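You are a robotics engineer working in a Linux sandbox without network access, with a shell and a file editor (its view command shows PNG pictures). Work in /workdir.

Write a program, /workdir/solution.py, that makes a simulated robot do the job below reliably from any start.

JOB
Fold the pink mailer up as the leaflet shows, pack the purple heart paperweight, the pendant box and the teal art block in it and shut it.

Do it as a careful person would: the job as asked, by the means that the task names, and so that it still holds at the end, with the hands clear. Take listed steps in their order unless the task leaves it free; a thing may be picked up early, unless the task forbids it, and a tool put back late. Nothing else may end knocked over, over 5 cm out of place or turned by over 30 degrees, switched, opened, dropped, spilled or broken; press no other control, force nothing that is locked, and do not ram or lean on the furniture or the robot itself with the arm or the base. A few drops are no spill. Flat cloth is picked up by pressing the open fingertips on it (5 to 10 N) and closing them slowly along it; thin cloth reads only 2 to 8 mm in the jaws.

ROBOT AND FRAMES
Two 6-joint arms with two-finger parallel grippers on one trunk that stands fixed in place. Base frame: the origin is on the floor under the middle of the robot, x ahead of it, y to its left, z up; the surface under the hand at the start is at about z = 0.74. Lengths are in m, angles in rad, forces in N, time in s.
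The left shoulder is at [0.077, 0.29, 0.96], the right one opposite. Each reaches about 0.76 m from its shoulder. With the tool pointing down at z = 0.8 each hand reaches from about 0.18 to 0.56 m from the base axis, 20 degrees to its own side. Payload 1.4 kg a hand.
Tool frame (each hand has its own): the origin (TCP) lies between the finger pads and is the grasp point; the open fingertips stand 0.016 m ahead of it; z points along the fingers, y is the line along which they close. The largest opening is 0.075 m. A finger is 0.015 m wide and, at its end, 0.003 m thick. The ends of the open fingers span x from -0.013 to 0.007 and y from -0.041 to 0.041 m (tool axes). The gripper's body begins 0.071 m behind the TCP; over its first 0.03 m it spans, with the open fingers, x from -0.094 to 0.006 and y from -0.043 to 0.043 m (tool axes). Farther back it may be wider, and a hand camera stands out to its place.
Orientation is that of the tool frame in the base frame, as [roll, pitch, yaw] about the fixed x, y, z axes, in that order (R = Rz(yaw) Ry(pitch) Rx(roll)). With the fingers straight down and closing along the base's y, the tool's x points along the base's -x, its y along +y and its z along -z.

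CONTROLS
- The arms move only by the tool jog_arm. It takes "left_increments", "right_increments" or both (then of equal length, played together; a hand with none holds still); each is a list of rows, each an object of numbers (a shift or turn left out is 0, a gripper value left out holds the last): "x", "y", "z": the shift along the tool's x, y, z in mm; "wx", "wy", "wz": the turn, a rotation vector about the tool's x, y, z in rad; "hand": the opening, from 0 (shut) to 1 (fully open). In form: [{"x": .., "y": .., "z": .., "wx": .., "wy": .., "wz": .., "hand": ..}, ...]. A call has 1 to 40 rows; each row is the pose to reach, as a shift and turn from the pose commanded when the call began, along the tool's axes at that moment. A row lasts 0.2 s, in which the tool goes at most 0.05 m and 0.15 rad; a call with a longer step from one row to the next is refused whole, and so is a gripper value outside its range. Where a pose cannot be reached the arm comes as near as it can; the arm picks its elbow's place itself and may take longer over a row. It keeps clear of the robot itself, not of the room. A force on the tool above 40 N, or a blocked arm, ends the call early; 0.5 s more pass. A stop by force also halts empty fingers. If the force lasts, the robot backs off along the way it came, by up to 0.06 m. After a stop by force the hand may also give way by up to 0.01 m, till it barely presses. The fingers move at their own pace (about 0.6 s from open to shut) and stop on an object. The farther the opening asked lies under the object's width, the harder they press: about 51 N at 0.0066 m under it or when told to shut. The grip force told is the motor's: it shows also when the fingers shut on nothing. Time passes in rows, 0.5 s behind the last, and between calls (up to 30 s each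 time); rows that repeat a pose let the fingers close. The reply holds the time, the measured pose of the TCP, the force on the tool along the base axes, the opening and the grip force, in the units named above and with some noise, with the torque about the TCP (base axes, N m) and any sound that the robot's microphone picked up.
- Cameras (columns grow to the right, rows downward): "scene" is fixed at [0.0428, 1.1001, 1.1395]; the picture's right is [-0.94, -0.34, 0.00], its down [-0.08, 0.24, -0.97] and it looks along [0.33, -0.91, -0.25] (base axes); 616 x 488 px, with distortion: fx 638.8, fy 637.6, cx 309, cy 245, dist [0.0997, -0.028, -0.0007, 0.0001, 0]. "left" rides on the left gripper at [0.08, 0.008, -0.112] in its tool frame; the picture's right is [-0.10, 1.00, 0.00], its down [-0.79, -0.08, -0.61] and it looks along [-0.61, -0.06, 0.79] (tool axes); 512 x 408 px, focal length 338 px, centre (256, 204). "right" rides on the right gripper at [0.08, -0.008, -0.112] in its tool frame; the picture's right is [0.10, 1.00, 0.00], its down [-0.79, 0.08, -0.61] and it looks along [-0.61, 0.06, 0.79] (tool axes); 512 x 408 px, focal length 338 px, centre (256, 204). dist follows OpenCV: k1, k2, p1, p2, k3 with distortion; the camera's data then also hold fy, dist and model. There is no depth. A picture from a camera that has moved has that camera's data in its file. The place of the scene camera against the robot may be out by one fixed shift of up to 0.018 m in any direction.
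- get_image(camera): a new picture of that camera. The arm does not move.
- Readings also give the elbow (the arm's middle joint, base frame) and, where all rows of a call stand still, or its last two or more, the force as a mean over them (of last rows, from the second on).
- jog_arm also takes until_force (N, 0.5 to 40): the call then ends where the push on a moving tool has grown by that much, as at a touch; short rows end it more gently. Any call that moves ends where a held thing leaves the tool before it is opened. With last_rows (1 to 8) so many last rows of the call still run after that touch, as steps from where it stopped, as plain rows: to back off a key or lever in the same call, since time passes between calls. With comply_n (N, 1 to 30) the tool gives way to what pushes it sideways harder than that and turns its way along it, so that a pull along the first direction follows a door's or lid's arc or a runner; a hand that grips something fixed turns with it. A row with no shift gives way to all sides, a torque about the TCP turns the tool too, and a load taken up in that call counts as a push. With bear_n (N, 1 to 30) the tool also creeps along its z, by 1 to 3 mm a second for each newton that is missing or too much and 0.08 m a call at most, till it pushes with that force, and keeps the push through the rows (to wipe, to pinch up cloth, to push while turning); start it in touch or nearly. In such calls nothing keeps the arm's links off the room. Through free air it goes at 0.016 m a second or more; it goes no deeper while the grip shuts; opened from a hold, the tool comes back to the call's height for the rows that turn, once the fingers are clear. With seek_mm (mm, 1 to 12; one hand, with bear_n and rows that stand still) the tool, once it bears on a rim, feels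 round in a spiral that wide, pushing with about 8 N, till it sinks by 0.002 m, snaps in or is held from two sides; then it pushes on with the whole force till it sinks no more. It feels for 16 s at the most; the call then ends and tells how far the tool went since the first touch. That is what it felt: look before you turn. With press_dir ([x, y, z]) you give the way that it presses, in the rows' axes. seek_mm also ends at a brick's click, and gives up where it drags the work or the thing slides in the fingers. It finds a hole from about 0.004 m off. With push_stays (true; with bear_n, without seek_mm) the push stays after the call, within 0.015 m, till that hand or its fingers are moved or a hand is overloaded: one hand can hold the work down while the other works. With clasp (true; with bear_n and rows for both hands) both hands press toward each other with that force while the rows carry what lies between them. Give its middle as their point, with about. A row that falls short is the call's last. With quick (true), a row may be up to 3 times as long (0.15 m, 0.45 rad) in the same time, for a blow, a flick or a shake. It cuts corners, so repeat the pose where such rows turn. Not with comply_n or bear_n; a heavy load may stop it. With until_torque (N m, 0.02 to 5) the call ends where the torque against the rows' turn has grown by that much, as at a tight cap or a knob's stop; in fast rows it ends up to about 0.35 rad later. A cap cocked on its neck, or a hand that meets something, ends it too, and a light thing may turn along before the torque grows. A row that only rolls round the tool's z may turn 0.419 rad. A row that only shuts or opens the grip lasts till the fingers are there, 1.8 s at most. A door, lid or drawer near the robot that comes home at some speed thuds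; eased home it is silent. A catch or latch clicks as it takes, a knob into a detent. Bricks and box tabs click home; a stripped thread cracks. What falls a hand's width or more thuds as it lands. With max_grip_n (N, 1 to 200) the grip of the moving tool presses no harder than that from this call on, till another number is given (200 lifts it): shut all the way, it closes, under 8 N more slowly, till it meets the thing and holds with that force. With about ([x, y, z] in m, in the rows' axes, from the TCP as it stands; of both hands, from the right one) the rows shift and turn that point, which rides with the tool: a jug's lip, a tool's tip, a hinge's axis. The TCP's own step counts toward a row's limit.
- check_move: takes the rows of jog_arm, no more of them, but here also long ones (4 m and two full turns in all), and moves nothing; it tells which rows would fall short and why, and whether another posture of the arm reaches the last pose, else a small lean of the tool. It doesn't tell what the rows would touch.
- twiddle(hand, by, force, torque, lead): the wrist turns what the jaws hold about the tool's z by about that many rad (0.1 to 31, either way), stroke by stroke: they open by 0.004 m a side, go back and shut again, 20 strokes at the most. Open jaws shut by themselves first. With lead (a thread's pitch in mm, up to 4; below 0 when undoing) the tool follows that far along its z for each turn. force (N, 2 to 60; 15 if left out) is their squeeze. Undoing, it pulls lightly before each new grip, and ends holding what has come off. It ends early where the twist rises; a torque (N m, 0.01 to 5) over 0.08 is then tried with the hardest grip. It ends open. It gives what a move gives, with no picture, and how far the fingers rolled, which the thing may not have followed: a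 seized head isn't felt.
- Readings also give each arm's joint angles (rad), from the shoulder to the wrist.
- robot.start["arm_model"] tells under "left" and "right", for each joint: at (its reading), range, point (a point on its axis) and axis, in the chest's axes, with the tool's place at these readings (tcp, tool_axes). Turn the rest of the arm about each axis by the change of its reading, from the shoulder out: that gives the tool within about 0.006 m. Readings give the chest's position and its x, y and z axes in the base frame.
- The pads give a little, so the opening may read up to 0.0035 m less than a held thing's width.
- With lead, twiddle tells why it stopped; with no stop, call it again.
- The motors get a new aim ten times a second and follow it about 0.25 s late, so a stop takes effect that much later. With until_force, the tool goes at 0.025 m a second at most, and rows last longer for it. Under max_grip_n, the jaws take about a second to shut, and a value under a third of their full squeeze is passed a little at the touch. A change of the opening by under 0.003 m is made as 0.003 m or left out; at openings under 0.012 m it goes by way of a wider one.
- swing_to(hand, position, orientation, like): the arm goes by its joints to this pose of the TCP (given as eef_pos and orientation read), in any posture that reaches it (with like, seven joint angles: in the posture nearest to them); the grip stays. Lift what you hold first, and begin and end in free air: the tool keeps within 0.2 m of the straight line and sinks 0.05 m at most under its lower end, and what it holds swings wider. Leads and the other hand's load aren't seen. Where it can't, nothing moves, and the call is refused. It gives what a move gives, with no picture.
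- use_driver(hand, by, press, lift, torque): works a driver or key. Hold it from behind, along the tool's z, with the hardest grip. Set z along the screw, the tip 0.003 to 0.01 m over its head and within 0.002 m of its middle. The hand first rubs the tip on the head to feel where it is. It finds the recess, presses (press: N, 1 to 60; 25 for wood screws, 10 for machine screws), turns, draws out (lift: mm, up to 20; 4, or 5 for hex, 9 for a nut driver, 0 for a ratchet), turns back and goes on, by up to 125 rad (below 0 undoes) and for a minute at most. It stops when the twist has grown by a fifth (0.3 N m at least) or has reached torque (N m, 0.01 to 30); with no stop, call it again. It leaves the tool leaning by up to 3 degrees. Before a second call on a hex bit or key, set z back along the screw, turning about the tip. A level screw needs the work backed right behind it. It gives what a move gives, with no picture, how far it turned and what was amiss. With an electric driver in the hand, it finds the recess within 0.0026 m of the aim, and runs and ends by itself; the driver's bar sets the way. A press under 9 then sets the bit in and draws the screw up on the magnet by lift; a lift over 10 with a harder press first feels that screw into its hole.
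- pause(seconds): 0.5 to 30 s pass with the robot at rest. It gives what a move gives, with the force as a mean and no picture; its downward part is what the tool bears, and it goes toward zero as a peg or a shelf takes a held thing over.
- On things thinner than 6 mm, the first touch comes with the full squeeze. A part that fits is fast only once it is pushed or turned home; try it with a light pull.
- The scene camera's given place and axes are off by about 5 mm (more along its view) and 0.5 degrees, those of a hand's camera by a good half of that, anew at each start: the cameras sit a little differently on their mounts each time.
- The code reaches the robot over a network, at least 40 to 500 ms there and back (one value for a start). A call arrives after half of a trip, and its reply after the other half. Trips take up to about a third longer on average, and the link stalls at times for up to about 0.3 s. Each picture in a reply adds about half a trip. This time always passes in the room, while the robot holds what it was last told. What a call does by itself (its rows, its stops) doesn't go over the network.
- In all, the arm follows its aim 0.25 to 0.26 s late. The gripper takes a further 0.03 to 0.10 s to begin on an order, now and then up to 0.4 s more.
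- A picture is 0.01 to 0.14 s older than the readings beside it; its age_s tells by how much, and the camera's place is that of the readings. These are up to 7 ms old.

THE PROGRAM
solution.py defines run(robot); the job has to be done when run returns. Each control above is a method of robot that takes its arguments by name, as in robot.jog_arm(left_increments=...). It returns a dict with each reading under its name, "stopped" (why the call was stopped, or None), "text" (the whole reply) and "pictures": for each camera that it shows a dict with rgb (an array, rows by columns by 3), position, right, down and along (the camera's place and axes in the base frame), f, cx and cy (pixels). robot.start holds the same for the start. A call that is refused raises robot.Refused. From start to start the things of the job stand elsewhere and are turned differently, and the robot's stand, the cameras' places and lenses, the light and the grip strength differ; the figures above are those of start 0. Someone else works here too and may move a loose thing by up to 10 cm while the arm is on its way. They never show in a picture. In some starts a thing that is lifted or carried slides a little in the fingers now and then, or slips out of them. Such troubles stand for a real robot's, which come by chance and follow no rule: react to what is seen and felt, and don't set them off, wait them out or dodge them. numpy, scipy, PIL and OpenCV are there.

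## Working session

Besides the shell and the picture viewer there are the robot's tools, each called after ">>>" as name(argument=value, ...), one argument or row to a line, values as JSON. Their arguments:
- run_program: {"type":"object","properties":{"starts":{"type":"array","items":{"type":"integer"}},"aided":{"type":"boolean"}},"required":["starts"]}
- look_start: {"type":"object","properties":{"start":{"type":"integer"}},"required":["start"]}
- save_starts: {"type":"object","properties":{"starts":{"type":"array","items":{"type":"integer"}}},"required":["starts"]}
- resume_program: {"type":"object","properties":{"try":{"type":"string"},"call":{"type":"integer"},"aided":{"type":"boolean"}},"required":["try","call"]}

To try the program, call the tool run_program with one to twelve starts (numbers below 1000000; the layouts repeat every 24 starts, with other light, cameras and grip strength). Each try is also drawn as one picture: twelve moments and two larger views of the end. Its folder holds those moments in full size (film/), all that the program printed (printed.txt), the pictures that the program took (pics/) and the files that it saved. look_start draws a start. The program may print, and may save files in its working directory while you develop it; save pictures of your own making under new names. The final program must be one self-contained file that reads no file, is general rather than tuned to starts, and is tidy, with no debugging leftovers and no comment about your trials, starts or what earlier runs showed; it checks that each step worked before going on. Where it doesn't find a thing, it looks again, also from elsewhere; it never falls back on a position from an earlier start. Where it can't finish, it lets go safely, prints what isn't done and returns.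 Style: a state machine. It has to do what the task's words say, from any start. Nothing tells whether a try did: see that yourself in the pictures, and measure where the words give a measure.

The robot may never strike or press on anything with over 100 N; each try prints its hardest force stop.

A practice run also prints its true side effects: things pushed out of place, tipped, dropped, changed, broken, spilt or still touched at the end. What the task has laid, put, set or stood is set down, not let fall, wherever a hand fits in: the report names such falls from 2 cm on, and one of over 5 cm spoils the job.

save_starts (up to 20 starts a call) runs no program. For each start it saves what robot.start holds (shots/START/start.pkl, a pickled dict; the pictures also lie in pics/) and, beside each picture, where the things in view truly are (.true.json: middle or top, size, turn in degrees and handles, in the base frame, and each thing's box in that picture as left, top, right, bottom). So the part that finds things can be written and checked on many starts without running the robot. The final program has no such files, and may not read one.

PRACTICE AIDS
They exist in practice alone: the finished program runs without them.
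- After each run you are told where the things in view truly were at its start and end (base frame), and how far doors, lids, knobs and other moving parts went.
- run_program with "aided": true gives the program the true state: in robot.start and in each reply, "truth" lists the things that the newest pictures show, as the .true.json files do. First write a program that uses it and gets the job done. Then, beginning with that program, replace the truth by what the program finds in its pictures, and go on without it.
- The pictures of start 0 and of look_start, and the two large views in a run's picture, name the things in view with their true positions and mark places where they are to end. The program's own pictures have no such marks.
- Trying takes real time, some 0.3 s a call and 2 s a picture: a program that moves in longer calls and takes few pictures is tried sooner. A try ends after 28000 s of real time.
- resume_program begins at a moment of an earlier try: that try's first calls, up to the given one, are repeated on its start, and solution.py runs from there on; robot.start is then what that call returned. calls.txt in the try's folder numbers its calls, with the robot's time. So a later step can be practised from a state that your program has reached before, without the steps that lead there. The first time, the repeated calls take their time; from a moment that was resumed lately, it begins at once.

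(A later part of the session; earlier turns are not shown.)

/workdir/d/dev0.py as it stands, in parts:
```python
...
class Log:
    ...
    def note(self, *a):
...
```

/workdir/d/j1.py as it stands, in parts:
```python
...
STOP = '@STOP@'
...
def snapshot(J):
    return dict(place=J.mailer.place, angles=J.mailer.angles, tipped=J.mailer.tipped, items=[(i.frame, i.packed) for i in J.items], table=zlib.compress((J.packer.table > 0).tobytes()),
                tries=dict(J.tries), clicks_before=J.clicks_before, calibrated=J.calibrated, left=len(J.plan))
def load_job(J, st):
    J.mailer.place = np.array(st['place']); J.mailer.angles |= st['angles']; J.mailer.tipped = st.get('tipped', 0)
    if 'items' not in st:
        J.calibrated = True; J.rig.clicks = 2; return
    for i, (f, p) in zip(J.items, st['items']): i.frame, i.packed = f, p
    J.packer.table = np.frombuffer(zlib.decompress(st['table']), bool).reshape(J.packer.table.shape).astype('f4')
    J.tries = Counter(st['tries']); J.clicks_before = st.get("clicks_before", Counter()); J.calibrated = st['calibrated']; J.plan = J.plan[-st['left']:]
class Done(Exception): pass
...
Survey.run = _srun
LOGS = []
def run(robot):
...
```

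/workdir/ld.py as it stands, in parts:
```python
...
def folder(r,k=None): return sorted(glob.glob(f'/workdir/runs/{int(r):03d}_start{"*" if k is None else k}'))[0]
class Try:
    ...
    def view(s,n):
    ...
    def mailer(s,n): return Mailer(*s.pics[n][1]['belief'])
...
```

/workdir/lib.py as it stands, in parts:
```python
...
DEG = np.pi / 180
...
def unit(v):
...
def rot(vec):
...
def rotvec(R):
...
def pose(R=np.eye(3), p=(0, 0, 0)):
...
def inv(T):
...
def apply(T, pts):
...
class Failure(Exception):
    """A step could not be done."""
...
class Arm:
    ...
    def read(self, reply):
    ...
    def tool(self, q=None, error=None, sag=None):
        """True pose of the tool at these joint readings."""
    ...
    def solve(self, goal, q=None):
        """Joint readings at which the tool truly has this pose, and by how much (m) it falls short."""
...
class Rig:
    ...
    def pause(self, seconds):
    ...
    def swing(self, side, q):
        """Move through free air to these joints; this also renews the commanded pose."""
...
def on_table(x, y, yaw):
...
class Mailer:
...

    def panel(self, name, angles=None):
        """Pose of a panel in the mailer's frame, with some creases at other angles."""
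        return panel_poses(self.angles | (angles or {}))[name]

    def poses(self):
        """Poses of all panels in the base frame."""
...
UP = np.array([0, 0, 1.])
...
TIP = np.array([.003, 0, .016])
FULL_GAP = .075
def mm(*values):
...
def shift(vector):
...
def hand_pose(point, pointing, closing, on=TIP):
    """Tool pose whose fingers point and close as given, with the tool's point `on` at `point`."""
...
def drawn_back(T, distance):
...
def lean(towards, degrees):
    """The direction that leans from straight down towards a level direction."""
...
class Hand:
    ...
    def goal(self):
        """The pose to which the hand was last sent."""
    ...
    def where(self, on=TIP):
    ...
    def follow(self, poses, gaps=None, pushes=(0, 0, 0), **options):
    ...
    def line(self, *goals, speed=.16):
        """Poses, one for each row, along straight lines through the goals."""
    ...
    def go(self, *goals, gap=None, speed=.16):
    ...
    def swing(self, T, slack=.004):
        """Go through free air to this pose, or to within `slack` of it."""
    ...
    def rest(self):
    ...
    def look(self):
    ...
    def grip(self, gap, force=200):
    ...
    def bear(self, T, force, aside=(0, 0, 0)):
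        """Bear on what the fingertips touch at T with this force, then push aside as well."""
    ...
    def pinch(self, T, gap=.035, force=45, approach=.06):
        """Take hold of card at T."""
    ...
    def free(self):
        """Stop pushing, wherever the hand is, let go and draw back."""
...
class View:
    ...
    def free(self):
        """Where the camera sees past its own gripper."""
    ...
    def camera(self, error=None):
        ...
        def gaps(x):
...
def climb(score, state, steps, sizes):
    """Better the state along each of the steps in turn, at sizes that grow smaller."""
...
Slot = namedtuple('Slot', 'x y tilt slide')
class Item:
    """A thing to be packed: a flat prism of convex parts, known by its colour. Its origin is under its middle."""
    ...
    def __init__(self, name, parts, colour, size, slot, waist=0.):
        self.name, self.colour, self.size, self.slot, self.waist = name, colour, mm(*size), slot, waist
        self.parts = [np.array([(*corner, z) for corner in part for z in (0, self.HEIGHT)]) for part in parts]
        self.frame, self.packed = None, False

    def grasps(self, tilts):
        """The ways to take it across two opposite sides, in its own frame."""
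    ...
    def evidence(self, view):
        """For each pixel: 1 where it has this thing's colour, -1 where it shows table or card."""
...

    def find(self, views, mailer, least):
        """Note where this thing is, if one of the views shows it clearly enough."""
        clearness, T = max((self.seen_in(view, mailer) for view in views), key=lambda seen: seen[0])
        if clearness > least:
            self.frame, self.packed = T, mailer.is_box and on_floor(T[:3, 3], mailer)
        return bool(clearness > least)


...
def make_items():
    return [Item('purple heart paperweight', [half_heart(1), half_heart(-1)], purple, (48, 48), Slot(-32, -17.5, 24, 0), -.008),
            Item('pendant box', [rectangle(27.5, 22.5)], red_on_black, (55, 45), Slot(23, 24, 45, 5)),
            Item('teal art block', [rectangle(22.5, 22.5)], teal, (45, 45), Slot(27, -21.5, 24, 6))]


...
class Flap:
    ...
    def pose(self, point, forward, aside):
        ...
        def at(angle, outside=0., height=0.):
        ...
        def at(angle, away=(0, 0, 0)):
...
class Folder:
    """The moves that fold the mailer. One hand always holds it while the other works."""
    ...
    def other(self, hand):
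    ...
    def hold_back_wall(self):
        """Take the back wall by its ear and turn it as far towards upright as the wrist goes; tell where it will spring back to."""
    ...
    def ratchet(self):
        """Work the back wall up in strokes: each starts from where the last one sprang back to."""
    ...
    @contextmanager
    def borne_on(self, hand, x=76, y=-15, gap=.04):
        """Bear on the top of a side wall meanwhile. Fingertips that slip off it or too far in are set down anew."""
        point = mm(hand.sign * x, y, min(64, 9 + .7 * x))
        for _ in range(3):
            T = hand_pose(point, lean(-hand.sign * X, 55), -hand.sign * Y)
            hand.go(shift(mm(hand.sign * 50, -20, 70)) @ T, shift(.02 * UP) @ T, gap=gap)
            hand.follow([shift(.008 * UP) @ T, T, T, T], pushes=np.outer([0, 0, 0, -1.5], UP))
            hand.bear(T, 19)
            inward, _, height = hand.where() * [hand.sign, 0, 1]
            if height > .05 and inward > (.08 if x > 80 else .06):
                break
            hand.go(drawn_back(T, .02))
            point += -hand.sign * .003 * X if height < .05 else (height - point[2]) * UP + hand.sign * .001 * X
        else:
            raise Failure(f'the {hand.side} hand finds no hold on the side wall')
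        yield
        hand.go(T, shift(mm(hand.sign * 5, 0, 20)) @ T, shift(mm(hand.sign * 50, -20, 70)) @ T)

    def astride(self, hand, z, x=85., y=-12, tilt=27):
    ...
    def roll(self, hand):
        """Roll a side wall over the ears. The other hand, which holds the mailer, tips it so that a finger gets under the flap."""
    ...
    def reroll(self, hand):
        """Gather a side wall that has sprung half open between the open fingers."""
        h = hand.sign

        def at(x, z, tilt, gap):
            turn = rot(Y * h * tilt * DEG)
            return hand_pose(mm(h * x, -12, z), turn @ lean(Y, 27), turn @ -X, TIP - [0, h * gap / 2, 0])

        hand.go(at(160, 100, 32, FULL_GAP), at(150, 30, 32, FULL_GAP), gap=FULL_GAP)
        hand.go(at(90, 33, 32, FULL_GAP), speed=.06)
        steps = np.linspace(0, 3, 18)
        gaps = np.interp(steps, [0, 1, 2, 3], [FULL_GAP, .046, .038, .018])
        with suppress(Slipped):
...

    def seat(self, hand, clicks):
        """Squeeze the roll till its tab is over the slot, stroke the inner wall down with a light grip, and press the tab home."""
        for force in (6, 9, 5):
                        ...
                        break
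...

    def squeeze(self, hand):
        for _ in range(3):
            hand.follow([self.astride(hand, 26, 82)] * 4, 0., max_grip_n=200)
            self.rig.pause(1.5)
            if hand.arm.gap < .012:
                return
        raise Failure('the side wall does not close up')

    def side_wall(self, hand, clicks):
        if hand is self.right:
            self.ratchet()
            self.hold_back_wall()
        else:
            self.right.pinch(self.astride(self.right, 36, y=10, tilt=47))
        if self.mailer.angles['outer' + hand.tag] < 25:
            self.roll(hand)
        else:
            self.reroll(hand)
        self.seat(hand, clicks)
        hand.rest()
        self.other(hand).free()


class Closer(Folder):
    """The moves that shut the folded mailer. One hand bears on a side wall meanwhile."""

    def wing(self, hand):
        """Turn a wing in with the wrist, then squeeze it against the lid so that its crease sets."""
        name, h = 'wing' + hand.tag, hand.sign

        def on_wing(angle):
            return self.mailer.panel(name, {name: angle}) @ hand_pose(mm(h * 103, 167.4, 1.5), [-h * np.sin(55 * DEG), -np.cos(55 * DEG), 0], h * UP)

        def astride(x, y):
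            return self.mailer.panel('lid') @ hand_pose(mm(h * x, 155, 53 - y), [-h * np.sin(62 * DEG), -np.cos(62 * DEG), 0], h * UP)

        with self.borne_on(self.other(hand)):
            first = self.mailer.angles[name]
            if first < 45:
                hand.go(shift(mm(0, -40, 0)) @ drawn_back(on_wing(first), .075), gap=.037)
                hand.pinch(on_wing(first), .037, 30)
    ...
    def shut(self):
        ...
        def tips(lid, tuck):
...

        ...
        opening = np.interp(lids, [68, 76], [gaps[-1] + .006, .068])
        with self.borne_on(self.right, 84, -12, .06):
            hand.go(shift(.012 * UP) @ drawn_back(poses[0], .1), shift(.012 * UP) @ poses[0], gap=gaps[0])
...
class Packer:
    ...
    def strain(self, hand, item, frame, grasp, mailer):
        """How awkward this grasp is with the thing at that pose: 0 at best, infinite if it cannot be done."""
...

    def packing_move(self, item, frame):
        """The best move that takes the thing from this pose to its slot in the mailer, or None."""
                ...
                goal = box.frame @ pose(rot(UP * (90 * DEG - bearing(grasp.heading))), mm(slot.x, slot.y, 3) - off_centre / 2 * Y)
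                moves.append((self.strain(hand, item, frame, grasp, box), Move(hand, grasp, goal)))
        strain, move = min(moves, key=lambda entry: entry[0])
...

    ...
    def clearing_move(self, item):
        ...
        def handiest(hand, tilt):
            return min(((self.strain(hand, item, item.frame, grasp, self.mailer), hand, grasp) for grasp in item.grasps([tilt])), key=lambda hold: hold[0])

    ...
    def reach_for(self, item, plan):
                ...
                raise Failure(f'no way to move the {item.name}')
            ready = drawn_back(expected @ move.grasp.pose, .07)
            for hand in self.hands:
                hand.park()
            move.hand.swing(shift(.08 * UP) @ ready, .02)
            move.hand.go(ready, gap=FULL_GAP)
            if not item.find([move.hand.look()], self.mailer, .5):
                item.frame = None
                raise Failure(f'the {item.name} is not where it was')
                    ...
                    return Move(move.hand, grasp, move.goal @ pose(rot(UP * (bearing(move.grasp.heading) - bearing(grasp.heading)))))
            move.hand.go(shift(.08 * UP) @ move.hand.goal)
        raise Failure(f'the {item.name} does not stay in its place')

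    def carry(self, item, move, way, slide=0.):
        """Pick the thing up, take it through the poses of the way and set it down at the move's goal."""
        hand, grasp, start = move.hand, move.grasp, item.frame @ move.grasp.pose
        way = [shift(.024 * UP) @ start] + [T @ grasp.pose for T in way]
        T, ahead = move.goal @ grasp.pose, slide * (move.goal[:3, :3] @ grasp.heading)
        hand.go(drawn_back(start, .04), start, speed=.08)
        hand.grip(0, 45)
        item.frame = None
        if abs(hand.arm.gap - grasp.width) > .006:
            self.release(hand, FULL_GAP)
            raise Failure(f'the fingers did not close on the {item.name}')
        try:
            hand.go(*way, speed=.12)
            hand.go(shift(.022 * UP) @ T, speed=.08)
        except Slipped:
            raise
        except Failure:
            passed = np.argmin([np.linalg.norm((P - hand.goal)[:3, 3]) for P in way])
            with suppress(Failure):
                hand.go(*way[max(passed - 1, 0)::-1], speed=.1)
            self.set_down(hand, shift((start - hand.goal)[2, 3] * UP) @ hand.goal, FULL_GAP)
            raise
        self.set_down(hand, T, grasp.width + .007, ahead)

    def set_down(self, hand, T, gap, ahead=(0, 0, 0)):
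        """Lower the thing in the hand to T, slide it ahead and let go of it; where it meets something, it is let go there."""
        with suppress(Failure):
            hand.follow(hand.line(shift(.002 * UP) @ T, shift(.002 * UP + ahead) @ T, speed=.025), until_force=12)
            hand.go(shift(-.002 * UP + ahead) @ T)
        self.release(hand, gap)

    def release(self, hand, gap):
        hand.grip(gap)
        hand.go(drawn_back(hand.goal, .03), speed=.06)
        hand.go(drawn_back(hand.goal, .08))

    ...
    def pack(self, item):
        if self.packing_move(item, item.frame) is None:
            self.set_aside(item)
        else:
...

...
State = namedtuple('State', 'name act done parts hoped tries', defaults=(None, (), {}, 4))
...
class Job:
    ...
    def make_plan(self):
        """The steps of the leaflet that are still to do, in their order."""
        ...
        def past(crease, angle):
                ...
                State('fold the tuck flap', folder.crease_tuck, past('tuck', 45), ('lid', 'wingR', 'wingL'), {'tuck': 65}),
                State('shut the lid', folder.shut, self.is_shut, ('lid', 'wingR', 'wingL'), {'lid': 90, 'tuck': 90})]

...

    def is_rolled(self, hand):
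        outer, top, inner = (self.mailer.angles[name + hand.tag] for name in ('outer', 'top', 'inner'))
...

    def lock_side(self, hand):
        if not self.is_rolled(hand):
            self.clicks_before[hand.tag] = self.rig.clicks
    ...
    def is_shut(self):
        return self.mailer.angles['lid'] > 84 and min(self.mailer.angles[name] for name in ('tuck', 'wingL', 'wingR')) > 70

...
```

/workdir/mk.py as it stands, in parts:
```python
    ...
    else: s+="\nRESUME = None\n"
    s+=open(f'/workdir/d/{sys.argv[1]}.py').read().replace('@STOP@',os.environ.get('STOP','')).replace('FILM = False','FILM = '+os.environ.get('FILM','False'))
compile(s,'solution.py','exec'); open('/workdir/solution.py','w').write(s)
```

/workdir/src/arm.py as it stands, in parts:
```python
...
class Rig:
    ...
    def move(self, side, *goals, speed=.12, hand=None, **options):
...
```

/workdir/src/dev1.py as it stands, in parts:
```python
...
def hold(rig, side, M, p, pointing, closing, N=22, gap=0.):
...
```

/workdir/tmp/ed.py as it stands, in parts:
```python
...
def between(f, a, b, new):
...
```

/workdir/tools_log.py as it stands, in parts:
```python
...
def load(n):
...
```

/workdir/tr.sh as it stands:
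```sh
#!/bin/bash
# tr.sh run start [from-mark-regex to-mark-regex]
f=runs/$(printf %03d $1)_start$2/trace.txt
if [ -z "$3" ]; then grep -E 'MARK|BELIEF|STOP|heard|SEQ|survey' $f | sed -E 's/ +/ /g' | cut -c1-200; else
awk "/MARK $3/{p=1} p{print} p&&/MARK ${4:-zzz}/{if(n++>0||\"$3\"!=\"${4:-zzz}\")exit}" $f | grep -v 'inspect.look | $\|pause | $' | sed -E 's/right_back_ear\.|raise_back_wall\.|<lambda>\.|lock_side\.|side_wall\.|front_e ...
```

```bash
cd /workdir; cp -r s s_bak078; cat > tmp/e1.py <<'EOF'
from tmp.ed import *
# ---- fold
sub('fold', "def borne_on(self, hand, x=76, y=-15, gap=.04):", "def borne_on(self, hand, x=76, y=-15, gap=.04, tilt=55):")
sub('fold', "T = hand_pose(point, lean(-hand.sign * X, 55), -hand.sign * Y)", "T = hand_pose(point, lean(-hand.sign * X, tilt), -hand.sign * Y)")
sub('fold', """        hand.go(at(160, 100, 32, FULL_GAP), at(150, 30, 32, FULL_GAP), gap=FULL_GAP)
""", """        hand.go(at(165, 100, 32, FULL_GAP), at(155, 22, 32, FULL_GAP), gap=FULL_GAP)
""")
between('fold', "    def seat(self, hand, clicks):", None, '''    def squeeze(self, hand):
        """Squeeze the roll till its tab is over the slot, then hold it lightly."""
        for _ in range(3):
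            hand.follow([self.astride(hand, 26, 82)] * 4, 0., max_grip_n=200)
            self.rig.pause(1.5)
            if hand.arm.gap < .012:
                break
        if not .007 < hand.arm.gap < .012:
            raise Failure('the side wall does not close up')
        for _ in range(4):
            hand.follow([self.astride(hand, 26, 84)] * 3, 0., max_grip_n=6)
            if hand.arm.squeeze < 11:
                return
            if hand.arm.squeeze > 18:
                hand.grip(.013, 6)

    def seat(self, hand, clicks):
        """Stroke the inner wall of the roll down, and press its tab home if that has not yet clicked."""
        for _ in range(3):
            self.squeeze(hand)
            with suppress(Failure):
                hand.follow([self.astride(hand, z, 84) for z in (23, 20, 16, 12, 9, 9)], pushes=-4 * UP, until_force=22)
            if hand.where()[2] < .017 or self.rig.clicks > clicks:
                break
            hand.grip(.013, 6)
        hand.free()
        if self.rig.clicks == clicks:
            with self.borne_on(hand, gap=.02):
                self.rig.pause(1)

    def side_wall(self, hand, clicks):
        if hand is self.right:
            self.ratchet()
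            self.hold_back_wall()
        else:
            self.right.pinch(self.astride(self.right, 36, y=10, tilt=47))
        if self.mailer.is_rolled(hand.tag):
            hand.go(drawn_back(self.astride(hand, 26, 82), .07), self.astride(hand, 26, 82), gap=.04)
        elif self.mailer.curl(hand.tag) > 60:
            self.reroll(hand)
        else:
            self.roll(hand)
        self.seat(hand, clicks)
        hand.rest()
        self.other(hand).free()
''')
sub('card', """    def panel(self, name, angles=None):""", """    def curl(self, tag):
        return self.angles['top' + tag] + self.angles['inner' + tag]

    def is_rolled(self, tag):
        return self.angles['outer' + tag] > 78 and self.curl(tag) > 155

    def panel(self, name, angles=None):""")
between('job', "    def is_rolled(self, hand):", "    def lock_side", "")
sub('job', "self.is_rolled(hand)", "self.mailer.is_rolled(hand.tag)", 0)
# ---- lid
between('lid', "        with self.borne_on(self.right, 84, -12, .06):", None, '''        with self.borne_on(self.right, 84, -12, .06, 65):
            hand.go(shift(.012 * UP) @ drawn_back(poses[0], .1), shift(.012 * UP) @ poses[0], gap=gaps[0])
            with suppress(Slipped):  # the lid may lag behind the finger
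                hand.follow(poses, gaps, pushes, max_grip_n=12)
            if np.linalg.norm(hand.where() - apply(poses[-1], TIP)) > .014:
                hand.follow(poses[::-2], gaps[::-2])
                raise Failure('the lid jams')
        hand.follow([at(tips(a, 90)[0], 1, np.interp(a, [68, 80], [30, 8]) * DEG, gap) for a, gap in zip(lids, opening)], opening, -4 * UP)
        hand.follow([hand.goal] * 3, pushes=-6 * UP)
        hand.go(drawn_back(hand.goal, .09))

    def press_lid(self):
        """Press on the front edge of the lid, and feel whether it goes down to the walls."""
        T = hand_pose(mm(0, -36, 62), lean(X, 15), Y)
        self.left.go(shift(.06 * UP) @ T, shift(.03 * UP) @ T, gap=0)
        self.left.follow(self.left.line(T, speed=.04), pushes=-2 * UP)
        self.left.bear(T, 12)
        self.lid_is_home = self.left.where()[2] < .067
        self.left.go(T, shift(.05 * UP) @ T)
''')
sub('lid', '''One hand bears on a side wall meanwhile."""
''', '''One hand bears on a side wall meanwhile."""
    lid_is_home = False
''')
sub('job', """                State('shut the lid', folder.shut, self.is_shut, ('lid', 'wingR', 'wingL'), {'lid': 90, 'tuck': 90})]""",
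"""                State('tuck the lid in', folder.shut, past('lid', 66), ('lid', 'wingR', 'wingL'), {'lid': 88, 'tuck': 90}),
                State('press the lid home', folder.press_lid, self.is_shut, ('lid',), {'lid': 90, 'tuck': 90})]""")
sub('job', "return self.mailer.angles['lid'] > 84 and min(self.mailer.angles[name] for name in ('tuck', 'wingL', 'wingR')) > 70",
    "return self.folder.lid_is_home and self.mailer.angles['lid'] > 82 and self.mailer.angles['tuck'] > 70")
# ---- pack
sub('items', "self.frame, self.packed = None, False", "self.frame, self.packed, self.tried = None, False, []")
sub('items', """    def find(self, views, mailer, least):""", '''    def as_held(self, view, grasp):
        """The grasp as this view of the thing between the fingers shows it: the thing may sit off its place, or have slid."""
        cover, expected = self.cover(view, self.evidence(view)), view.arm.tool(view.q) @ inv(grasp.pose)
        sight = unit(apply(inv(expected), view.camera()[:3, 3]))

        def offset(state):
            return pose(rot(np.cross(UP, grasp.heading) * state['tip'] * DEG), mm(*grasp.heading * state['ahead'] + UP * state['up']))

        def score(state):
            return cover(expected @ offset(state))[0] - 8 * abs(state['tip'])

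        steps = [{'ahead': 1}, {'up': 1}, {'tip': 2}, {'ahead': sight @ grasp.heading, 'up': sight[2]}]
        found = offset(climb(score, dict(ahead=0, up=0, tip=0), steps, (4, 2, 1, 1, .5)))
        total, area = cover(expected @ found)
        return grasp._replace(pose=inv(found) @ grasp.pose) if total > .25 * area else grasp

    def find(self, views, mailer, least):''')
sub('pack', """    def packing_move(self, item, frame):""", '''    def picking_strain(self, hand, item, frame, grasp, mailer):
        if hand.arm.solve(shift(.07 * UP) @ drawn_back(frame @ grasp.pose, .07), hand.arm.chain.at)[1] > .003:
            return np.inf
        return self.strain(hand, item, frame, grasp, mailer) + item.tried.count((hand, grasp.tilt))

    def packing_move(self, item, frame):''')
sub('pack', "moves.append((self.strain(hand, item, frame, grasp, box)", "moves.append((self.picking_strain(hand, item, frame, grasp, box)")
sub('pack', "return min(((self.strain(hand, item, item.frame, grasp, self.mailer), hand, grasp) for grasp in item.grasps([tilt])), key=lambda hold: hold[0])",
 "holds = [(self.picking_strain(hand, item, item.frame, grasp, self.mailer), hand, grasp) for grasp in item.grasps([tilt])]\n            return min(holds, key=lambda hold: hold[0])")
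sub('pack', """            ready = drawn_back(expected @ move.grasp.pose, .07)
""", """            item.tried.append((move.hand, move.grasp.tilt))
            ready = drawn_back(expected @ move.grasp.pose, .07)
""")
sub('pack', "move.hand.swing(shift(.08 * UP) @ ready, .02)", "move.hand.swing(shift(.07 * UP) @ ready)")
sub('pack', "if not item.find([move.hand.look()], self.mailer, .5):\n                item.frame = None", "if not item.find([move.hand.look()], self.mailer, .35):\n                item.frame = None")
sub('pack', """            move.hand.go(shift(.08 * UP) @ move.hand.goal)
        raise""", """            item.tried.pop()
            move.hand.go(shift(.07 * UP) @ move.hand.goal)
        raise""")
between('pack', "    def carry(self", "    def release(self", '''    def carry(self, item, move, way, slide=0.):
        """Pick the thing up, take it through the poses of the way and set it down at the move's goal."""
        hand, grasp, start = move.hand, move.grasp, item.frame @ move.grasp.pose
        way = [shift(.024 * UP) @ start] + [T @ grasp.pose for T in way]
        hand.go(drawn_back(start, .04), start, speed=.08)
        hand.grip(0, 45)
        item.frame = None
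        if abs(hand.arm.gap - grasp.width) > .006:
            self.release(hand, FULL_GAP)
            raise Failure(f'the fingers did not close on the {item.name}')
        try:
            hand.go(*way, speed=.12)
            held = item.as_held(hand.look(), grasp)
            T = move.goal @ pose(grasp.pose[:3, :3], held.pose[:3, 3])
            hand.go(shift(.022 * UP) @ T, speed=.08)
        except Slipped:
            raise
        except Failure:
            passed = np.argmin([np.linalg.norm((P - hand.goal)[:3, 3]) for P in way])
            with suppress(Failure):
                hand.go(*way[max(passed - 1, 0)::-1], speed=.1)
            self.set_down(hand, shift((start - hand.goal)[2, 3] * UP) @ hand.goal, FULL_GAP)
            raise
        self.set_down(hand, T, grasp.width + .007, slide * (move.goal[:3, :3] @ grasp.heading))
        item.tried.clear()

    def set_down(self, hand, T, gap, ahead=(0, 0, 0)):
        """Lower the thing in the hand to T, slide it ahead and let go of it; where it meets something, it is let go there."""
        with suppress(Failure):
            hand.follow(hand.line(shift(.002 * UP) @ T, shift(.002 * UP + ahead) @ T, speed=.025), until_force=12)
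            hand.go(shift(-.002 * UP + ahead) @ T)
        self.release(hand, gap)

''')
sub('pack', "if self.packing_move(item, item.frame) is None:\n            self.set_aside", "if self.packing_move(item, item.frame) is None or len(item.tried) > 1:\n            self.set_aside")
sub('items', "Slot(23, 24, 45, 5)", "Slot(23, 23, 45, 10)")
EOF
./py tmp/e1.py && ./py mk.py lib && ./py tmp/p1.py | tail -30; W=170 ./tr.sh 78 5 pack_pendant1 find_things_to_pack2 | head -50
```

```text
 0 | purp l t24 s0.0 >0.51,0.25 h-6 | pend l t45 s0.5 >0.60,0.20 h15 | teal stays 1.8s
 1 | purp l t24 s0.0 >0.52,0.25 h-6 | pend l t24 s0.0 >0.61,0.20 h15 | teal r t24 s0.0 >0.42,-0.36 h-9 2.3s
 2 | purp l t24 s0.0 >0.51,0.25 h-6 | pend l t24 s0.0 >0.60,0.20 h14 | teal r t24 s0.0 >0.41,-0.36 h-10 2.2s
 3 | purp r t45 s0.6 >0.41,-0.36 h-10 | pend l t24 s0.0 >0.61,0.24 h-6 | teal r t24 s0.0 >0.39,-0.45 h-24 2.1s
 4 | purp l t24 s0.0 >0.51,0.25 h-6 | pend stays | teal r t24 s0.0 >0.41,-0.36 h-10 1.4s
 5 | purp l t0 s1.4 >0.51,0.25 h-6 | pend l t24 s0.0 >0.60,0.20 h15 | teal r t24 s0.0 >0.41,-0.36 h-10 2.1s
 6 | purp stays | pend l t24 s0.0 >0.60,0.20 h14 | teal stays 1.1s
 7 | purp l t24 s0.0 >0.60,0.23 h-7 | pend stays | teal r t24 s0.3 >0.41,-0.36 h-10 1.3s
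 8 | purp l t24 s0.0 >0.51,0.25 h-6 | pend l t45 s0.5 >0.60,0.20 h15 | teal stays 1.5s
 9 | purp l t24 s0.0 >0.51,0.25 h-6 | pend stays | teal r t24 s0.0 >0.42,-0.36 h-9 1.2s
10 | purp l t24 s0.0 >0.64,0.18 h-12 | pend l t24 s0.0 >0.57,0.25 h19 | teal stays 1.6s
11 | purp l t24 s0.0 >0.58,0.25 h-5 | pend l t24 s0.0 >0.64,0.18 h-12 | teal r t24 s0.0 >0.41,-0.36 h-10 1.9s
12 | purp l t24 s0.9 >0.51,0.25 h-6 | pend l t24 s0.0 >0.60,0.20 h15 | teal stays 1.5s
13 | purp l t24 s0.0 >0.51,0.25 h-6 | pend stays | teal stays 0.6s
14 | purp l t24 s0.0 >0.54,0.25 h-6 | pend l t45 s0.6 >0.63,0.21 h-9 | teal stays 1.4s
15 | purp stays | pend l t24 s0.0 >0.51,0.25 h-6 | teal stays 2.4s
16 | purp stays | pend l t45 s0.5 >0.60,0.20 h-10 | teal stays 1.0s
17 | purp l t24 s0.0 >0.60,0.24 h-6 | pend l t24 s0.0 >0.51,0.25 h19 | teal r t24 s0.0 >0.42,-0.36 h-9 2.5s
18 | purp l t24 s0.0 >0.51,0.25 h-6 | pend stays | teal r t24 s0.0 >0.42,-0.36 h-9 1.4s
19 | purp stays | pend l t24 s0.0 >0.60,0.19 h13 | teal stays 0.8s
20 | purp l t45 s0.5 >0.60,0.20 h-10 | pend l t24 s0.0 >0.52,0.23 h16 | teal stays 3.1s
21 | purp l t24 s0.0 >0.51,0.25 h-6 | pend l t24 s0.0 >0.60,0.20 h15 | teal stays 1.6s
22 | purp stays | pend l t24 s0.0 >0.61,0.24 h19 | teal r t24 s0.0 >0.42,-0.36 h-9 1.4s
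23 | purp l t24 s0.0 >0.51,0.25 h-6 | pend l t24 s0.0 >0.60,0.20 h15 | teal stays 1.7s
MARK pack_pendant1 356
 357 642 reach_for.park.swing.swing | 
 358 643 reach_for.park.swing.swing | 
 359 645 pack.reach_for.swing.swing | 
 360 646 pack.reach_for | |l [-242 171 56] d[-1 1 2] g74.9/0 F1
 361 0 pack.reach_for.look | 
 362 648 pack.carry | |l [-184 189 9] d[1 1 5] g74.9/0 F1
 363 650 pack.carry.grip | |l [-185 189 8] d[0 1 4] g53.2/40 F1
 364 658 pack.carry pend=(408, -11, 822, -1.0, 1) | |l [20 9 79] d[-3 -2 1] g53.2/40 F1
 365 659 pack.carry pend=(422, -13, 773, -1.0, 1) | |l [21 24 29] d[-2 -1 0] g53.2/40 F2
 366 661 pack.carry.set_down pend=(427, -14, 753, -1.0, 1) | |l [21 29 10] d[-2 -1 1] g53.2/40 F2
 367 662 pack.carry.set_down pend=(428, -15, 751, -1.0, 1) | M=411,7,-92,t0 |l [23 30 7] d[0 0 2] g53.2/40 F2
 368 663 carry.set_down.release.grip | |l [23 30 7] d[0 0 2] g62.3/0 F1
 369 665 pack.carry.set_down.release | |l [24 10 25] d[ 1 1 -1] g62.3/0 F2
 370 666 pack.carry.set_down.release | |l [ 25 -47 83] d[2 1 0] g62.3/0 F2
 371 668 inspect.rest | |r [177 -60 216] d[ 1 -1 1] g74.5/0 F1
 372 671 inspect.rest | |l [-154 -68 217] d[-1 0 2] g74.9/0 F3
 # BELIEF [407. 8. -92.] front=94 topR=80 innerR=98 front earL=85 tip=1 [[384, 42, 6, 'P'], [433, -16, 178, 'P'], [411, -361, 78]] cpu 1
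MARK pack_teal1 374
 375 674 reach_for.park.swing.swing | 
 376 675 reach_for.park.swing.swing | 
 377 676 pack.reach_for.swing.swing | 
 378 677 pack.reach_for | |r [364 -11 70] d[1 1 2] g74.5/0 F3
 379 0 pack.reach_for.look | 
 380 679 pack.carry | |r [369 15 4] d[1 0 0] g74.5/0 F1
 381 681 pack.carry.grip | |r [368 16 4] d[0 1 0] g44.4/42 F0
 382 686 pack.carry teal=(390, -19, 823, -93.0, 0) | |r [ 27 -15 80] d[0 1 2] g44.4/42 F2
 383 688 pack.carry teal=(386, -21, 775, -93.0, 0) | |r [ 28 -21 31] d[ 1 -1 2] g44.4/42 F2
 384 690 pack.carry.set_down teal=(386, -20, 767, -93.0, 1) | STOP stopped in row 6 (right hand): the force on the tool changed by as much as was asked; the commanded pos
 385 690 carry.set_down.renew.swing | 
 386 691 carry.set_down.renew.swing | |r [ 28 -20 23] d[0 0 1] g44.1/42 F1
 387 692 carry.set_down.release.grip teal=(384, -20, 759, -92.0, 22) | |r [ 28 -20 23] d[0 0 0] g52.2/0 F0
 388 694 pack.carry.set_down.release | |r [ 27 -32 48] d[-1 1 -2] g52.2/0 F2
 389 695 pack.carry.set_down.release | |r [ 27 -66 120] d[-1 -1 -3] g52.2/0 F1
 390 698 inspect.rest | |r [175 -59 214] d[ 1 2 -1] g74.9/0 F1
 391 700 inspect.rest | |l [-158 -72 214] d[-3 -3 -1] g74.9/0 F2
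 # BELIEF [406. 8. -91.] front=94 topR=80 innerR=98 front earL=85 tip=1 [[384, 42, 6, 'P'], [433, -16, 178, 'P'], None] cpu 1
MARK find_things_to_pack3 393
 394 703 search.peek | |l [-99 -17 215] d[ 1 -2 0] g74.9/0 F2
 395 0 search.peek.look | 
 396 706 search.peek.rest | |l [-157 -68 214] d[-2 0 -1] g74.9/0 F2
 397 708 search.peek | |r [101 -16 215] d[ 1 -1 0] g74.9/0 F3
 398 0 search.peek.look | 
 399 710 search.peek.rest | |r [175 -59 215] d[1 1 0] g74.9/0 F2
 400 711 search.park.swing.swing | 
 401 712 search.park.swing.swing | 
 402 713 search.swing.swing | 
 403 0 search.look | 
 404 714 search.swing.swing | 
 405 0 search.look | 
```

```bash
cd /workdir; cat > tmp/e2.py <<'EOF'
from tmp.ed import *
between('pack', "    def set_down(self", "    def release(self", '''    def set_down(self, hand, T, gap, slide=0.):
        """Lower the thing in the hand to T, or short of it if it lands on something there; slide it ahead and let go of it."""
        ahead = np.cross(T[:3, 1], UP)
        for _ in range(3):
            with suppress(Failure):
                hand.follow(hand.line(shift(.002 * UP) @ T, speed=.025), until_force=12)
            if (hand.goal - T)[2, 3] < .009:
                break
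            T = shift(-.005 * ahead) @ T
            hand.go(shift(.024 * UP) @ T, speed=.04)
        with suppress(Failure):
            hand.follow(hand.line(*[shift(z * UP + slide * ahead) @ T for z in (.002, -.002)], speed=.025), until_force=12)
        self.release(hand, gap)

''')
sub('pack', "grasp.width + .007, slide * (move.goal[:3, :3] @ grasp.heading))", "grasp.width + .007, slide)")
s=open('d/j1.py').read()
s=s.replace("LOGS = []", '''_held = Item.as_held
def _as_held(self, view, grasp):
    g = _held(self, view, grasp); L = LOGS[-1]; D = grasp.pose @ inv(g.pose); P = inv(L.mailer.frame) @ view.arm.tool(view.q)
    tr = next((t for t in L.last.get('truth', []) if t['name'] == self.name), None); true = None
    if tr and L.M: true = apply(inv(on_table(L.M[0], L.M[1], L.M[2] * DEG)), tr['centre']) * 1e3 - [0, 0, 8]
    L.note('HELD', self.name[:4], 'ahead', round(D[:3, 3] @ grasp.heading * 1e3, 1), 'up', round(D[2, 3] * 1e3, 1), 'tip', round(np.linalg.norm(rotvec(D[:3, :3])) / DEG), 'nominal', np.round((P @ inv(grasp.pose))[:3, 3] * 1e3), 'seen', np.round((P @ inv(g.pose))[:3, 3] * 1e3), 'true', None if true is None else np.round(true), 'same' * (g is grasp))
    L.last['grasp'] = (grasp.pose, grasp.width, grasp.heading, grasp.tilt); L.last['item'] = self.name
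    return g
Item.as_held = _as_held
FAULT = '@FAULT@'
if 'seat' in FAULT:
    _seat = Folder.seat; _once = set()
    def _fseat(self, hand, clicks):
        if hand.tag in _once: return _seat(self, hand, clicks)
        _once.add(hand.tag); self.squeeze(hand); hand.free()
    Folder.seat = _fseat
LOGS = []''')
open('d/j1.py','w').write(s)
s=open('mk.py').read()
s=s.replace(".replace('@STOP@',os.environ.get('STOP',''))", ".replace('@STOP@',os.environ.get('STOP','')).replace('@FAULT@',os.environ.get('FAULT',''))")
open('mk.py','w').write(s)
s=open('tr.sh').read().replace("'MARK|BELIEF|","'HELD|MARK|BELIEF|"); open('tr.sh','w').write(s)
EOF
./py tmp/e2.py; ./py -c "
from lib import *
T=hand_pose([0,0,0],lean(X,24),np.cross(UP,X)); print(np.cross(T[:3,1],UP))"; FAULT=seat ./py mk.py j1 078_start5 roll_right_side1
```

```text
[1. 0. 0.]
resume 078_start5 272
```

```bash
cd /workdir; ./py - <<'EOF'
from tmp.ed import *
sub('d/j1.py', "J.plan = J.plan[-st['left']:]", "J.plan = J.plan[st.get('done', 15 - st['left']):]")
sub('d/j1.py', "left=len(J.plan))", "left=len(J.plan), done=len(J.make_plan()) - len(J.plan))")
EOF
./py -c "
import pickle
m=pickle.load(open('runs/078_start5/marks.pkl','rb')); print(m['find_mailer1']['state']['left'])"; FAULT=seat ./py mk.py j1 078_start5 roll_right_side1
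```

```text
15
resume 078_start5 272
```

>>> resume_program(
  try="078_start5",
  call=272,
  aided=true,
)

```text
start 5: the program ran to its end; ended at 670 s after 107 calls; force stops 0; side effects: none; picture: runs/079_start5/film.png
truly, at the start (base frame, m): pink mailer middle [0.28, 0.03, 0.741], turned -96.0 degrees; purple heart paperweight middle [0.25, 0.289, 0.748], turned 17.0 degrees; pink mailer inside top [0.284, 0.029, 0.743], turned -96.0 degrees; pendant box middle [0.528, 0.16, 0.748], turned -102.0 degrees; teal art block middle [0.398, -0.298, 0.748], turned -91.0 degrees; pink mailer right back ear middle [0.347, -0.086, 0.741], turned to 0.0 degrees (shut 90.0, open 0.0); pink mailer right wall top middle [0.264, -0.119, 0.741], turned to -0.0 degrees (shut 90.0, open 0.0); pink mailer left wall top middle [0.297, 0.179, 0.741], turned to -0.0 degrees (shut 90.0, open 0.0); pink mailer left inner wall middle [0.3, 0.21, 0.741], turned to -0.0 degrees (shut 90.0, open 0.0); pink mailer right outer wall middle [0.268, -0.087, 0.741], turned to -0.0 degrees (shut 90.0, open 0.0); pink mailer right inner wall middle [0.261, -0.151, 0.741], turned to -0.0 degrees (shut 90.0, open 0.0); pink mailer left back ear middle [0.371, 0.128, 0.741], turned to 0.0 degrees (shut 90.0, open 0.0); pink mailer left outer wall middle [0.293, 0.146, 0.741], turned to -0.0 degrees (shut 90.0, open 0.0); pink mailer right lid wing middle [0.428, -0.085, 0.741], turned to 0.0 degrees (shut 90.0, open 0.0); pink mailer left lid wing middle [0.45, 0.11, 0.741], turned to 0.0 degrees (shut 90.0, open 0.0); pink mailer left front ear middle [0.213, 0.145, 0.741], turned to -0.0 degrees (shut 90.0, open 0.0)
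truly, at the end (base frame, m): pink mailer middle [0.47, -0.036, 0.778], turned -100.0 degrees; purple heart paperweight middle [0.506, 0.283, 0.748], turned -47.0 degrees; pink mailer inside top [0.473, -0.037, 0.776], turned -100.0 degrees; pendant box middle [0.606, 0.23, 0.748], turned -8.0 degrees; teal art block middle [0.413, -0.357, 0.748], turned -102.0 degrees; gold paste cup middle [0.31, 0.49, 0.768], turned -40.0 degrees; pink mailer right wall top middle [0.482, -0.165, 0.812], turned to 45.9 degrees (shut 90.0, open 0.0); pink mailer right front ear middle [0.453, -0.121, 0.822], turned to 87.7 degrees (shut 90.0, open 0.0); pink mailer right outer wall middle [0.467, -0.144, 0.794], turned to 50.3 degrees (shut 90.0, open 0.0); pink mailer right inner wall middle [0.496, -0.141, 0.822], turned to 62.2 degrees (shut 90.0, open 0.0); mailer leaflet middle [0.6, -0.401, 0.873], turned -101.0 degrees; pink mailer left inner wall middle [0.5, 0.143, 0.779], turned to -0.0 degrees (shut 90.0, open 0.0); pink mailer left wall top middle [0.495, 0.111, 0.779], turned to -0.1 degrees (shut 90.0, open 0.0); pink mailer front wall middle [0.45, -0.033, 0.837], turned to 82.6 degrees (shut 90.0, open 0.0); pink mailer right back ear middle [0.518, -0.134, 0.764], turned to 81.5 degrees (shut 90.0, open 0.0); pink mailer left outer wall middle [0.489, 0.08, 0.778], turned to 0.4 degrees (shut 90.0, open 0.0)
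truly, parts that move: pink mailer right back ear turns from 90 (shut) to 0 (open) degrees: 0 at the start, -0.1 to 137.6 on the way, 81.5 at the end; pink mailer right wall top turns from 90 (shut) to 0 (open) degrees: -0 at the start, -0 to 82.1 on the way, 45.9 at the end; pink mailer left wall top turns from 90 (shut) to 0 (open) degrees: -0 at the start, -0.1 to -0 on the way, -0.1 at the end; pink mailer left inner wall turns from 90 (shut) to 0 (open) degrees: -0 at the start, -0 to -0 on the way, -0 at the end; pink mailer right outer wall turns from 90 (shut) to 0 (open) degrees: -0 at the start, -0 to 89.9 on the way, 50.3 at the end; pink mailer right inner wall turns from 90 (shut) to 0 (open) degrees: -0 at the start, -0 to 109.2 on the way, 62.2 at the end; pink mailer left back ear turns from 90 (shut) to 0 (open) degrees: 0 at the start, -0.1 to 166.1 on the way, 91.8 at the end; pink mailer left outer wall turns from 90 (shut) to 0 (open) degrees: -0 at the start, -0 to 5.9 on the way, 0.4 at the end
STOP 290 lock_side.side_wall.roll stopped in row 19 (right hand): the held thing left the tool; the commanded pose is now th
STOP 291 side_wall.roll.renew.swing stopped (right hand): the held thing left the tool; the commanded pose is now the measured
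Trying to slide the mailer back to the work place: the left hand did not get hold of the card
Trying to roll the right side wall over: the left hand cannot reach [0.561 0.052 0.838]
Trying to roll the right side wall over: the left hand cannot reach [0.56  0.054 0.838]
Trying to roll the right side wall over: the left hand cannot reach [0.562 0.054 0.838]
Stopped: could not roll the right side wall over. Not done: roll the right side wall over; roll the left side wall over; pack the purple heart paperweight; pack the pendant box; pack the teal art block; fold the right wing in; fold the left wing in; fold the tuck flap; tuck the lid in; press the lid home
```

```bash
cd /workdir; W=170 ./tr.sh 79 5 roll_right_side1 roll_right_side2 | head -70
```

```text
MARK roll_right_side1 272
 273 485 ratchet.hold_back_wall.pinch purp=(506, 283, 748, -47.0, 0) pend=(601, 197, 748, -76.0, 0) teal=(413, -357, 748, -102.0, 0) | beR=82 B=36 F=84 feL=95 beL=90 feR=
 274 486 ratchet.hold_back_wall.pinch | |l [-85 62 45] d[ 0 -1 3] g34.7/0 F1
 275 488 ratchet.hold_back_wall.pinch.grip | |l [-86 63 45] d[-1 1 2] g2.1/54 F1
 276 492 ratchet.hold_back_wall.turn_back_wall | B=86 M=411,8,-92,t0 |l [-84 27 36] d[1 1 0] g2.1/53 F5
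 278 502 ratchet.drop_back_wall.turn_back_wall | B=46 M=413,6,-93,t0 |l [-85 56 46] d[0 2 2] g2.1/53 F3
 279 503 ratchet.drop_back_wall.let_go.grip | |l [-84 56 45] d[1 1 1] g30.1/0 F2
 280 504 ratchet.drop_back_wall.let_go | |l [-86 47 75] d[-1 0 -3] g30.1/0 F2
 281 506 hold_back_wall.pinch | |l [-85 55 79] d[0 1 1] g35.0/0 F2
 282 507 hold_back_wall.pinch | |l [-85 56 47] d[0 0 3] g35.0/0 F1
 283 509 hold_back_wall.pinch.grip | |l [-85 54 44] d[ 0 -2 0] g2.1/52 F0
 284 512 hold_back_wall.turn_back_wall | B=90 beL=88 M=413,7,-91,t0 |l [-86 23 31] d[-1 -2 -4] g2.1/52 F4
 285 516 roll | |r [238 -14 12] d[ 1 -2 -2] g0.0/42 F1
 286 517 roll | oL=6 M=415,8,-90,t6 |l [-93 24 32] d[-4 -1 -2] g2.1/52 F2
 287 518 roll | M=416,9,-90,t6 |r [198 -13 13] d[ 1 -1 -2] g0.0/41 F3
 288 520 roll | tR=5 oR=9 iR=4 oL=1 M=413,9,-89,t0 |l [-88 21 31] d[-3 -4 -3] g2.1/52 F6
 289 523 roll | tR=8 oR=82 iR=7 |r [ 94 -14 108] d[ 3 -2 -2] g0.0/41 F1
 290 528 roll | beR=90 tR=82 oR=90 iR=84 feR=92 M=413,10,-90,t0 STOP stopped in row 19 (right hand): the held thing left the tool; the commanded pose is now the measured 
 291 528 roll.renew.swing | STOP stopped (right hand): the held thing left the tool; the commanded pose is now the measured one
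 292 529 roll.renew.swing | |r [79 -7 25] d[0 0 0] g18.2/7 F2
 293 530 _fseat.squeeze | tR=71 iR=109 feR=90 M=411,11,-91,t0 |r [ 82 -12 26] d[0 0 0] g8.4/53 F0
 295 534 _fseat.squeeze | |r [ 82 -12 26] d[-2 0 0] g9.1/9 F2
 296 535 _fseat.free | |r [ 81 -12 26] d[-1 -1 0] g9.1/9 F0
 297 536 _fseat.free.grip | tR=68 iR=95 |r [ 81 -12 26] d[-1 0 0] g29.0/1 F1
 298 537 _fseat.free | tR=46 oR=51 iR=63 beL=92 feR=88 M=406,12,-94,t0 |r [ 82 -45 88] d[-1 -1 0] g29.0/0 F1
 299 540 rest | beR=86 |r [175 -57 215] d[0 1 0] g74.9/0 F2
 300 541 free | |l [-88 21 31] d[0 0 0] g2.1/52 F2
 301 543 free.grip | beR=82 B=44 M=406,11,-95,t14 |l [-88 21 31] d[0 0 0] g22.0/0 F0
 302 544 free | F=82 |l [-86 -30 77] d[ 2 1 -1] g22.0/0 F1
 303 545 inspect.rest | |r [175 -57 215] d[1 1 0] g74.9/0 F0
 304 548 inspect.rest | M=420,8,-95,t44 |l [-156 -71 214] d[-1 1 -1] g74.9/0 F2
 # BELIEF [460. 2. -94.] front=66 back=-14 front earR=124 back earR=34 outerR=56 topR=73 innerR=98 front earL=85 tip=1 [[512, 290, -1], [594, 199, 10], [411, -361, 78]] c
MARK slide_mailer_back1 306
 307 557 carry_home.hold_front_wall.pinch | M=423,5,-96,t41 |l [-84 -86 82] d[0 0 3] g35.0/0 F1
 308 558 carry_home.hold_front_wall.pinch | M=455,-34,-99,t14 |l [-46 -69 37] d[-1 -1 0] g35.0/0 F2
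 309 560 carry_home.hold_front_wall.pinch.grip | M=470,-36,-100,t44 |l [-46 -66 37] d[-1 1 0] g0.0/41 F0
 310 561 withdraw.free | |r [ 176 -104 216] d[0 0 0] g74.9/0 F1
 311 562 withdraw.free | |l [-46 -64 38] d[0 2 1] g0.0/40 F1
 312 564 withdraw.free | |l [-93 -85 86] d[-2 3 0] g0.0/41 F2
 313 565 withdraw | |r [ 177 -103 219] d[ 1 1 -1] g74.9/0 F1
 314 566 withdraw.park.swing.swing | 
 315 568 withdraw | |l [-91 -87 217] d[ 0 1 -3] g0.0/41 F2
 316 569 withdraw.park.swing.swing | 
 317 571 inspect.rest | |r [ 176 -106 214] d[ 0 0 -1] g74.9/0 F2
 318 574 inspect.rest | |l [-155 -132 215] d[-1 -2 0] g74.9/0 F1
 # BELIEF [519. -43. -99.] front=60 back=-14 front earR=133 back earR=34 outerR=60 topR=12 innerR=-16 front earL=80 tip=1 [[512, 290, -1], [593, 199, 12], [411, -361, 78]
MARK move_pendant2 320
 321 580 reach_for.park.swing.swing | 
 322 581 reach_for.park.swing.swing | 
 323 582 set_aside.reach_for.swing.swing | 
 324 584 set_aside.reach_for | |l [-296 16 55] d[-1 -1 1] g74.9/0 F1
 325 0 set_aside.reach_for.look | 
 326 586 set_aside.carry | |l [-246 42 6] d[-1 0 2] g74.9/0 F3
 327 587 set_aside.carry.grip | |l [-245 42 5] d[-1 0 1] g53.2/40 F4
 328 591 set_aside.carry pend=(608, 230, 772, -8.0, 1) | |l [-285 47 29] d[ 0 -1 1] g53.2/39 F2
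 329 0 set_aside.carry.look | 
 # HELD pend ahead 4.0 up 0.0 tip 1 nominal [-285. 45. 23.] seen [-286. 49. 23.] true [-286. 90. 24.] 
 330 592 set_aside.carry pend=(603, 231, 766, -8.0, 1) | |l [-285 42 23] d[ 0 -2 -3] g53.2/40 F2
 331 594 set_aside.carry.set_down pend=(603, 231, 750, -8.0, 1) | |l [-284 42 7] d[ 0 -2 1] g53.2/40 F1
 332 595 set_aside.carry.set_down pend=(606, 230, 748, -8.0, 0) | |l [-284 45 5] d[0 1 3] g53.2/40 F4
 333 597 carry.set_down.release.grip | |l [-285 46 5] d[0 2 3] g61.9/0 F4
 334 598 set_aside.carry.set_down.release | |l [-285 25 23] d[-1 2 0] g61.9/0 F2
 335 599 set_aside.carry.set_down.release | |l [-283 -33 79] d[-1 1 0] g61.9/0 F2
 336 600 set_aside.grip | |l [-283 -35 78] d[-1 -2 -2] g74.9/0 F1
 337 0 set_aside.look | 
 338 602 set_aside | |l [-283 -34 139] d[-1 0 0] g74.9/0 F1
 339 603 set_aside.park.swing.swing | 
 340 606 inspect.rest | |r [ 151 -157 216] d[ 3 -2 1] g74.9/0 F2
 341 608 inspect.rest | |l [-179 -210 216] d[-1 -2 1] g74.9/0 F1
 # BELIEF [519. -44. -99.] front=60 back=-14 front earR=133 back earR=34 outerR=60 topR=12 innerR=-16 front earL=80 tip=1 [[512, 290, -1], [600, 232, 82], [411, -361, 78]
```

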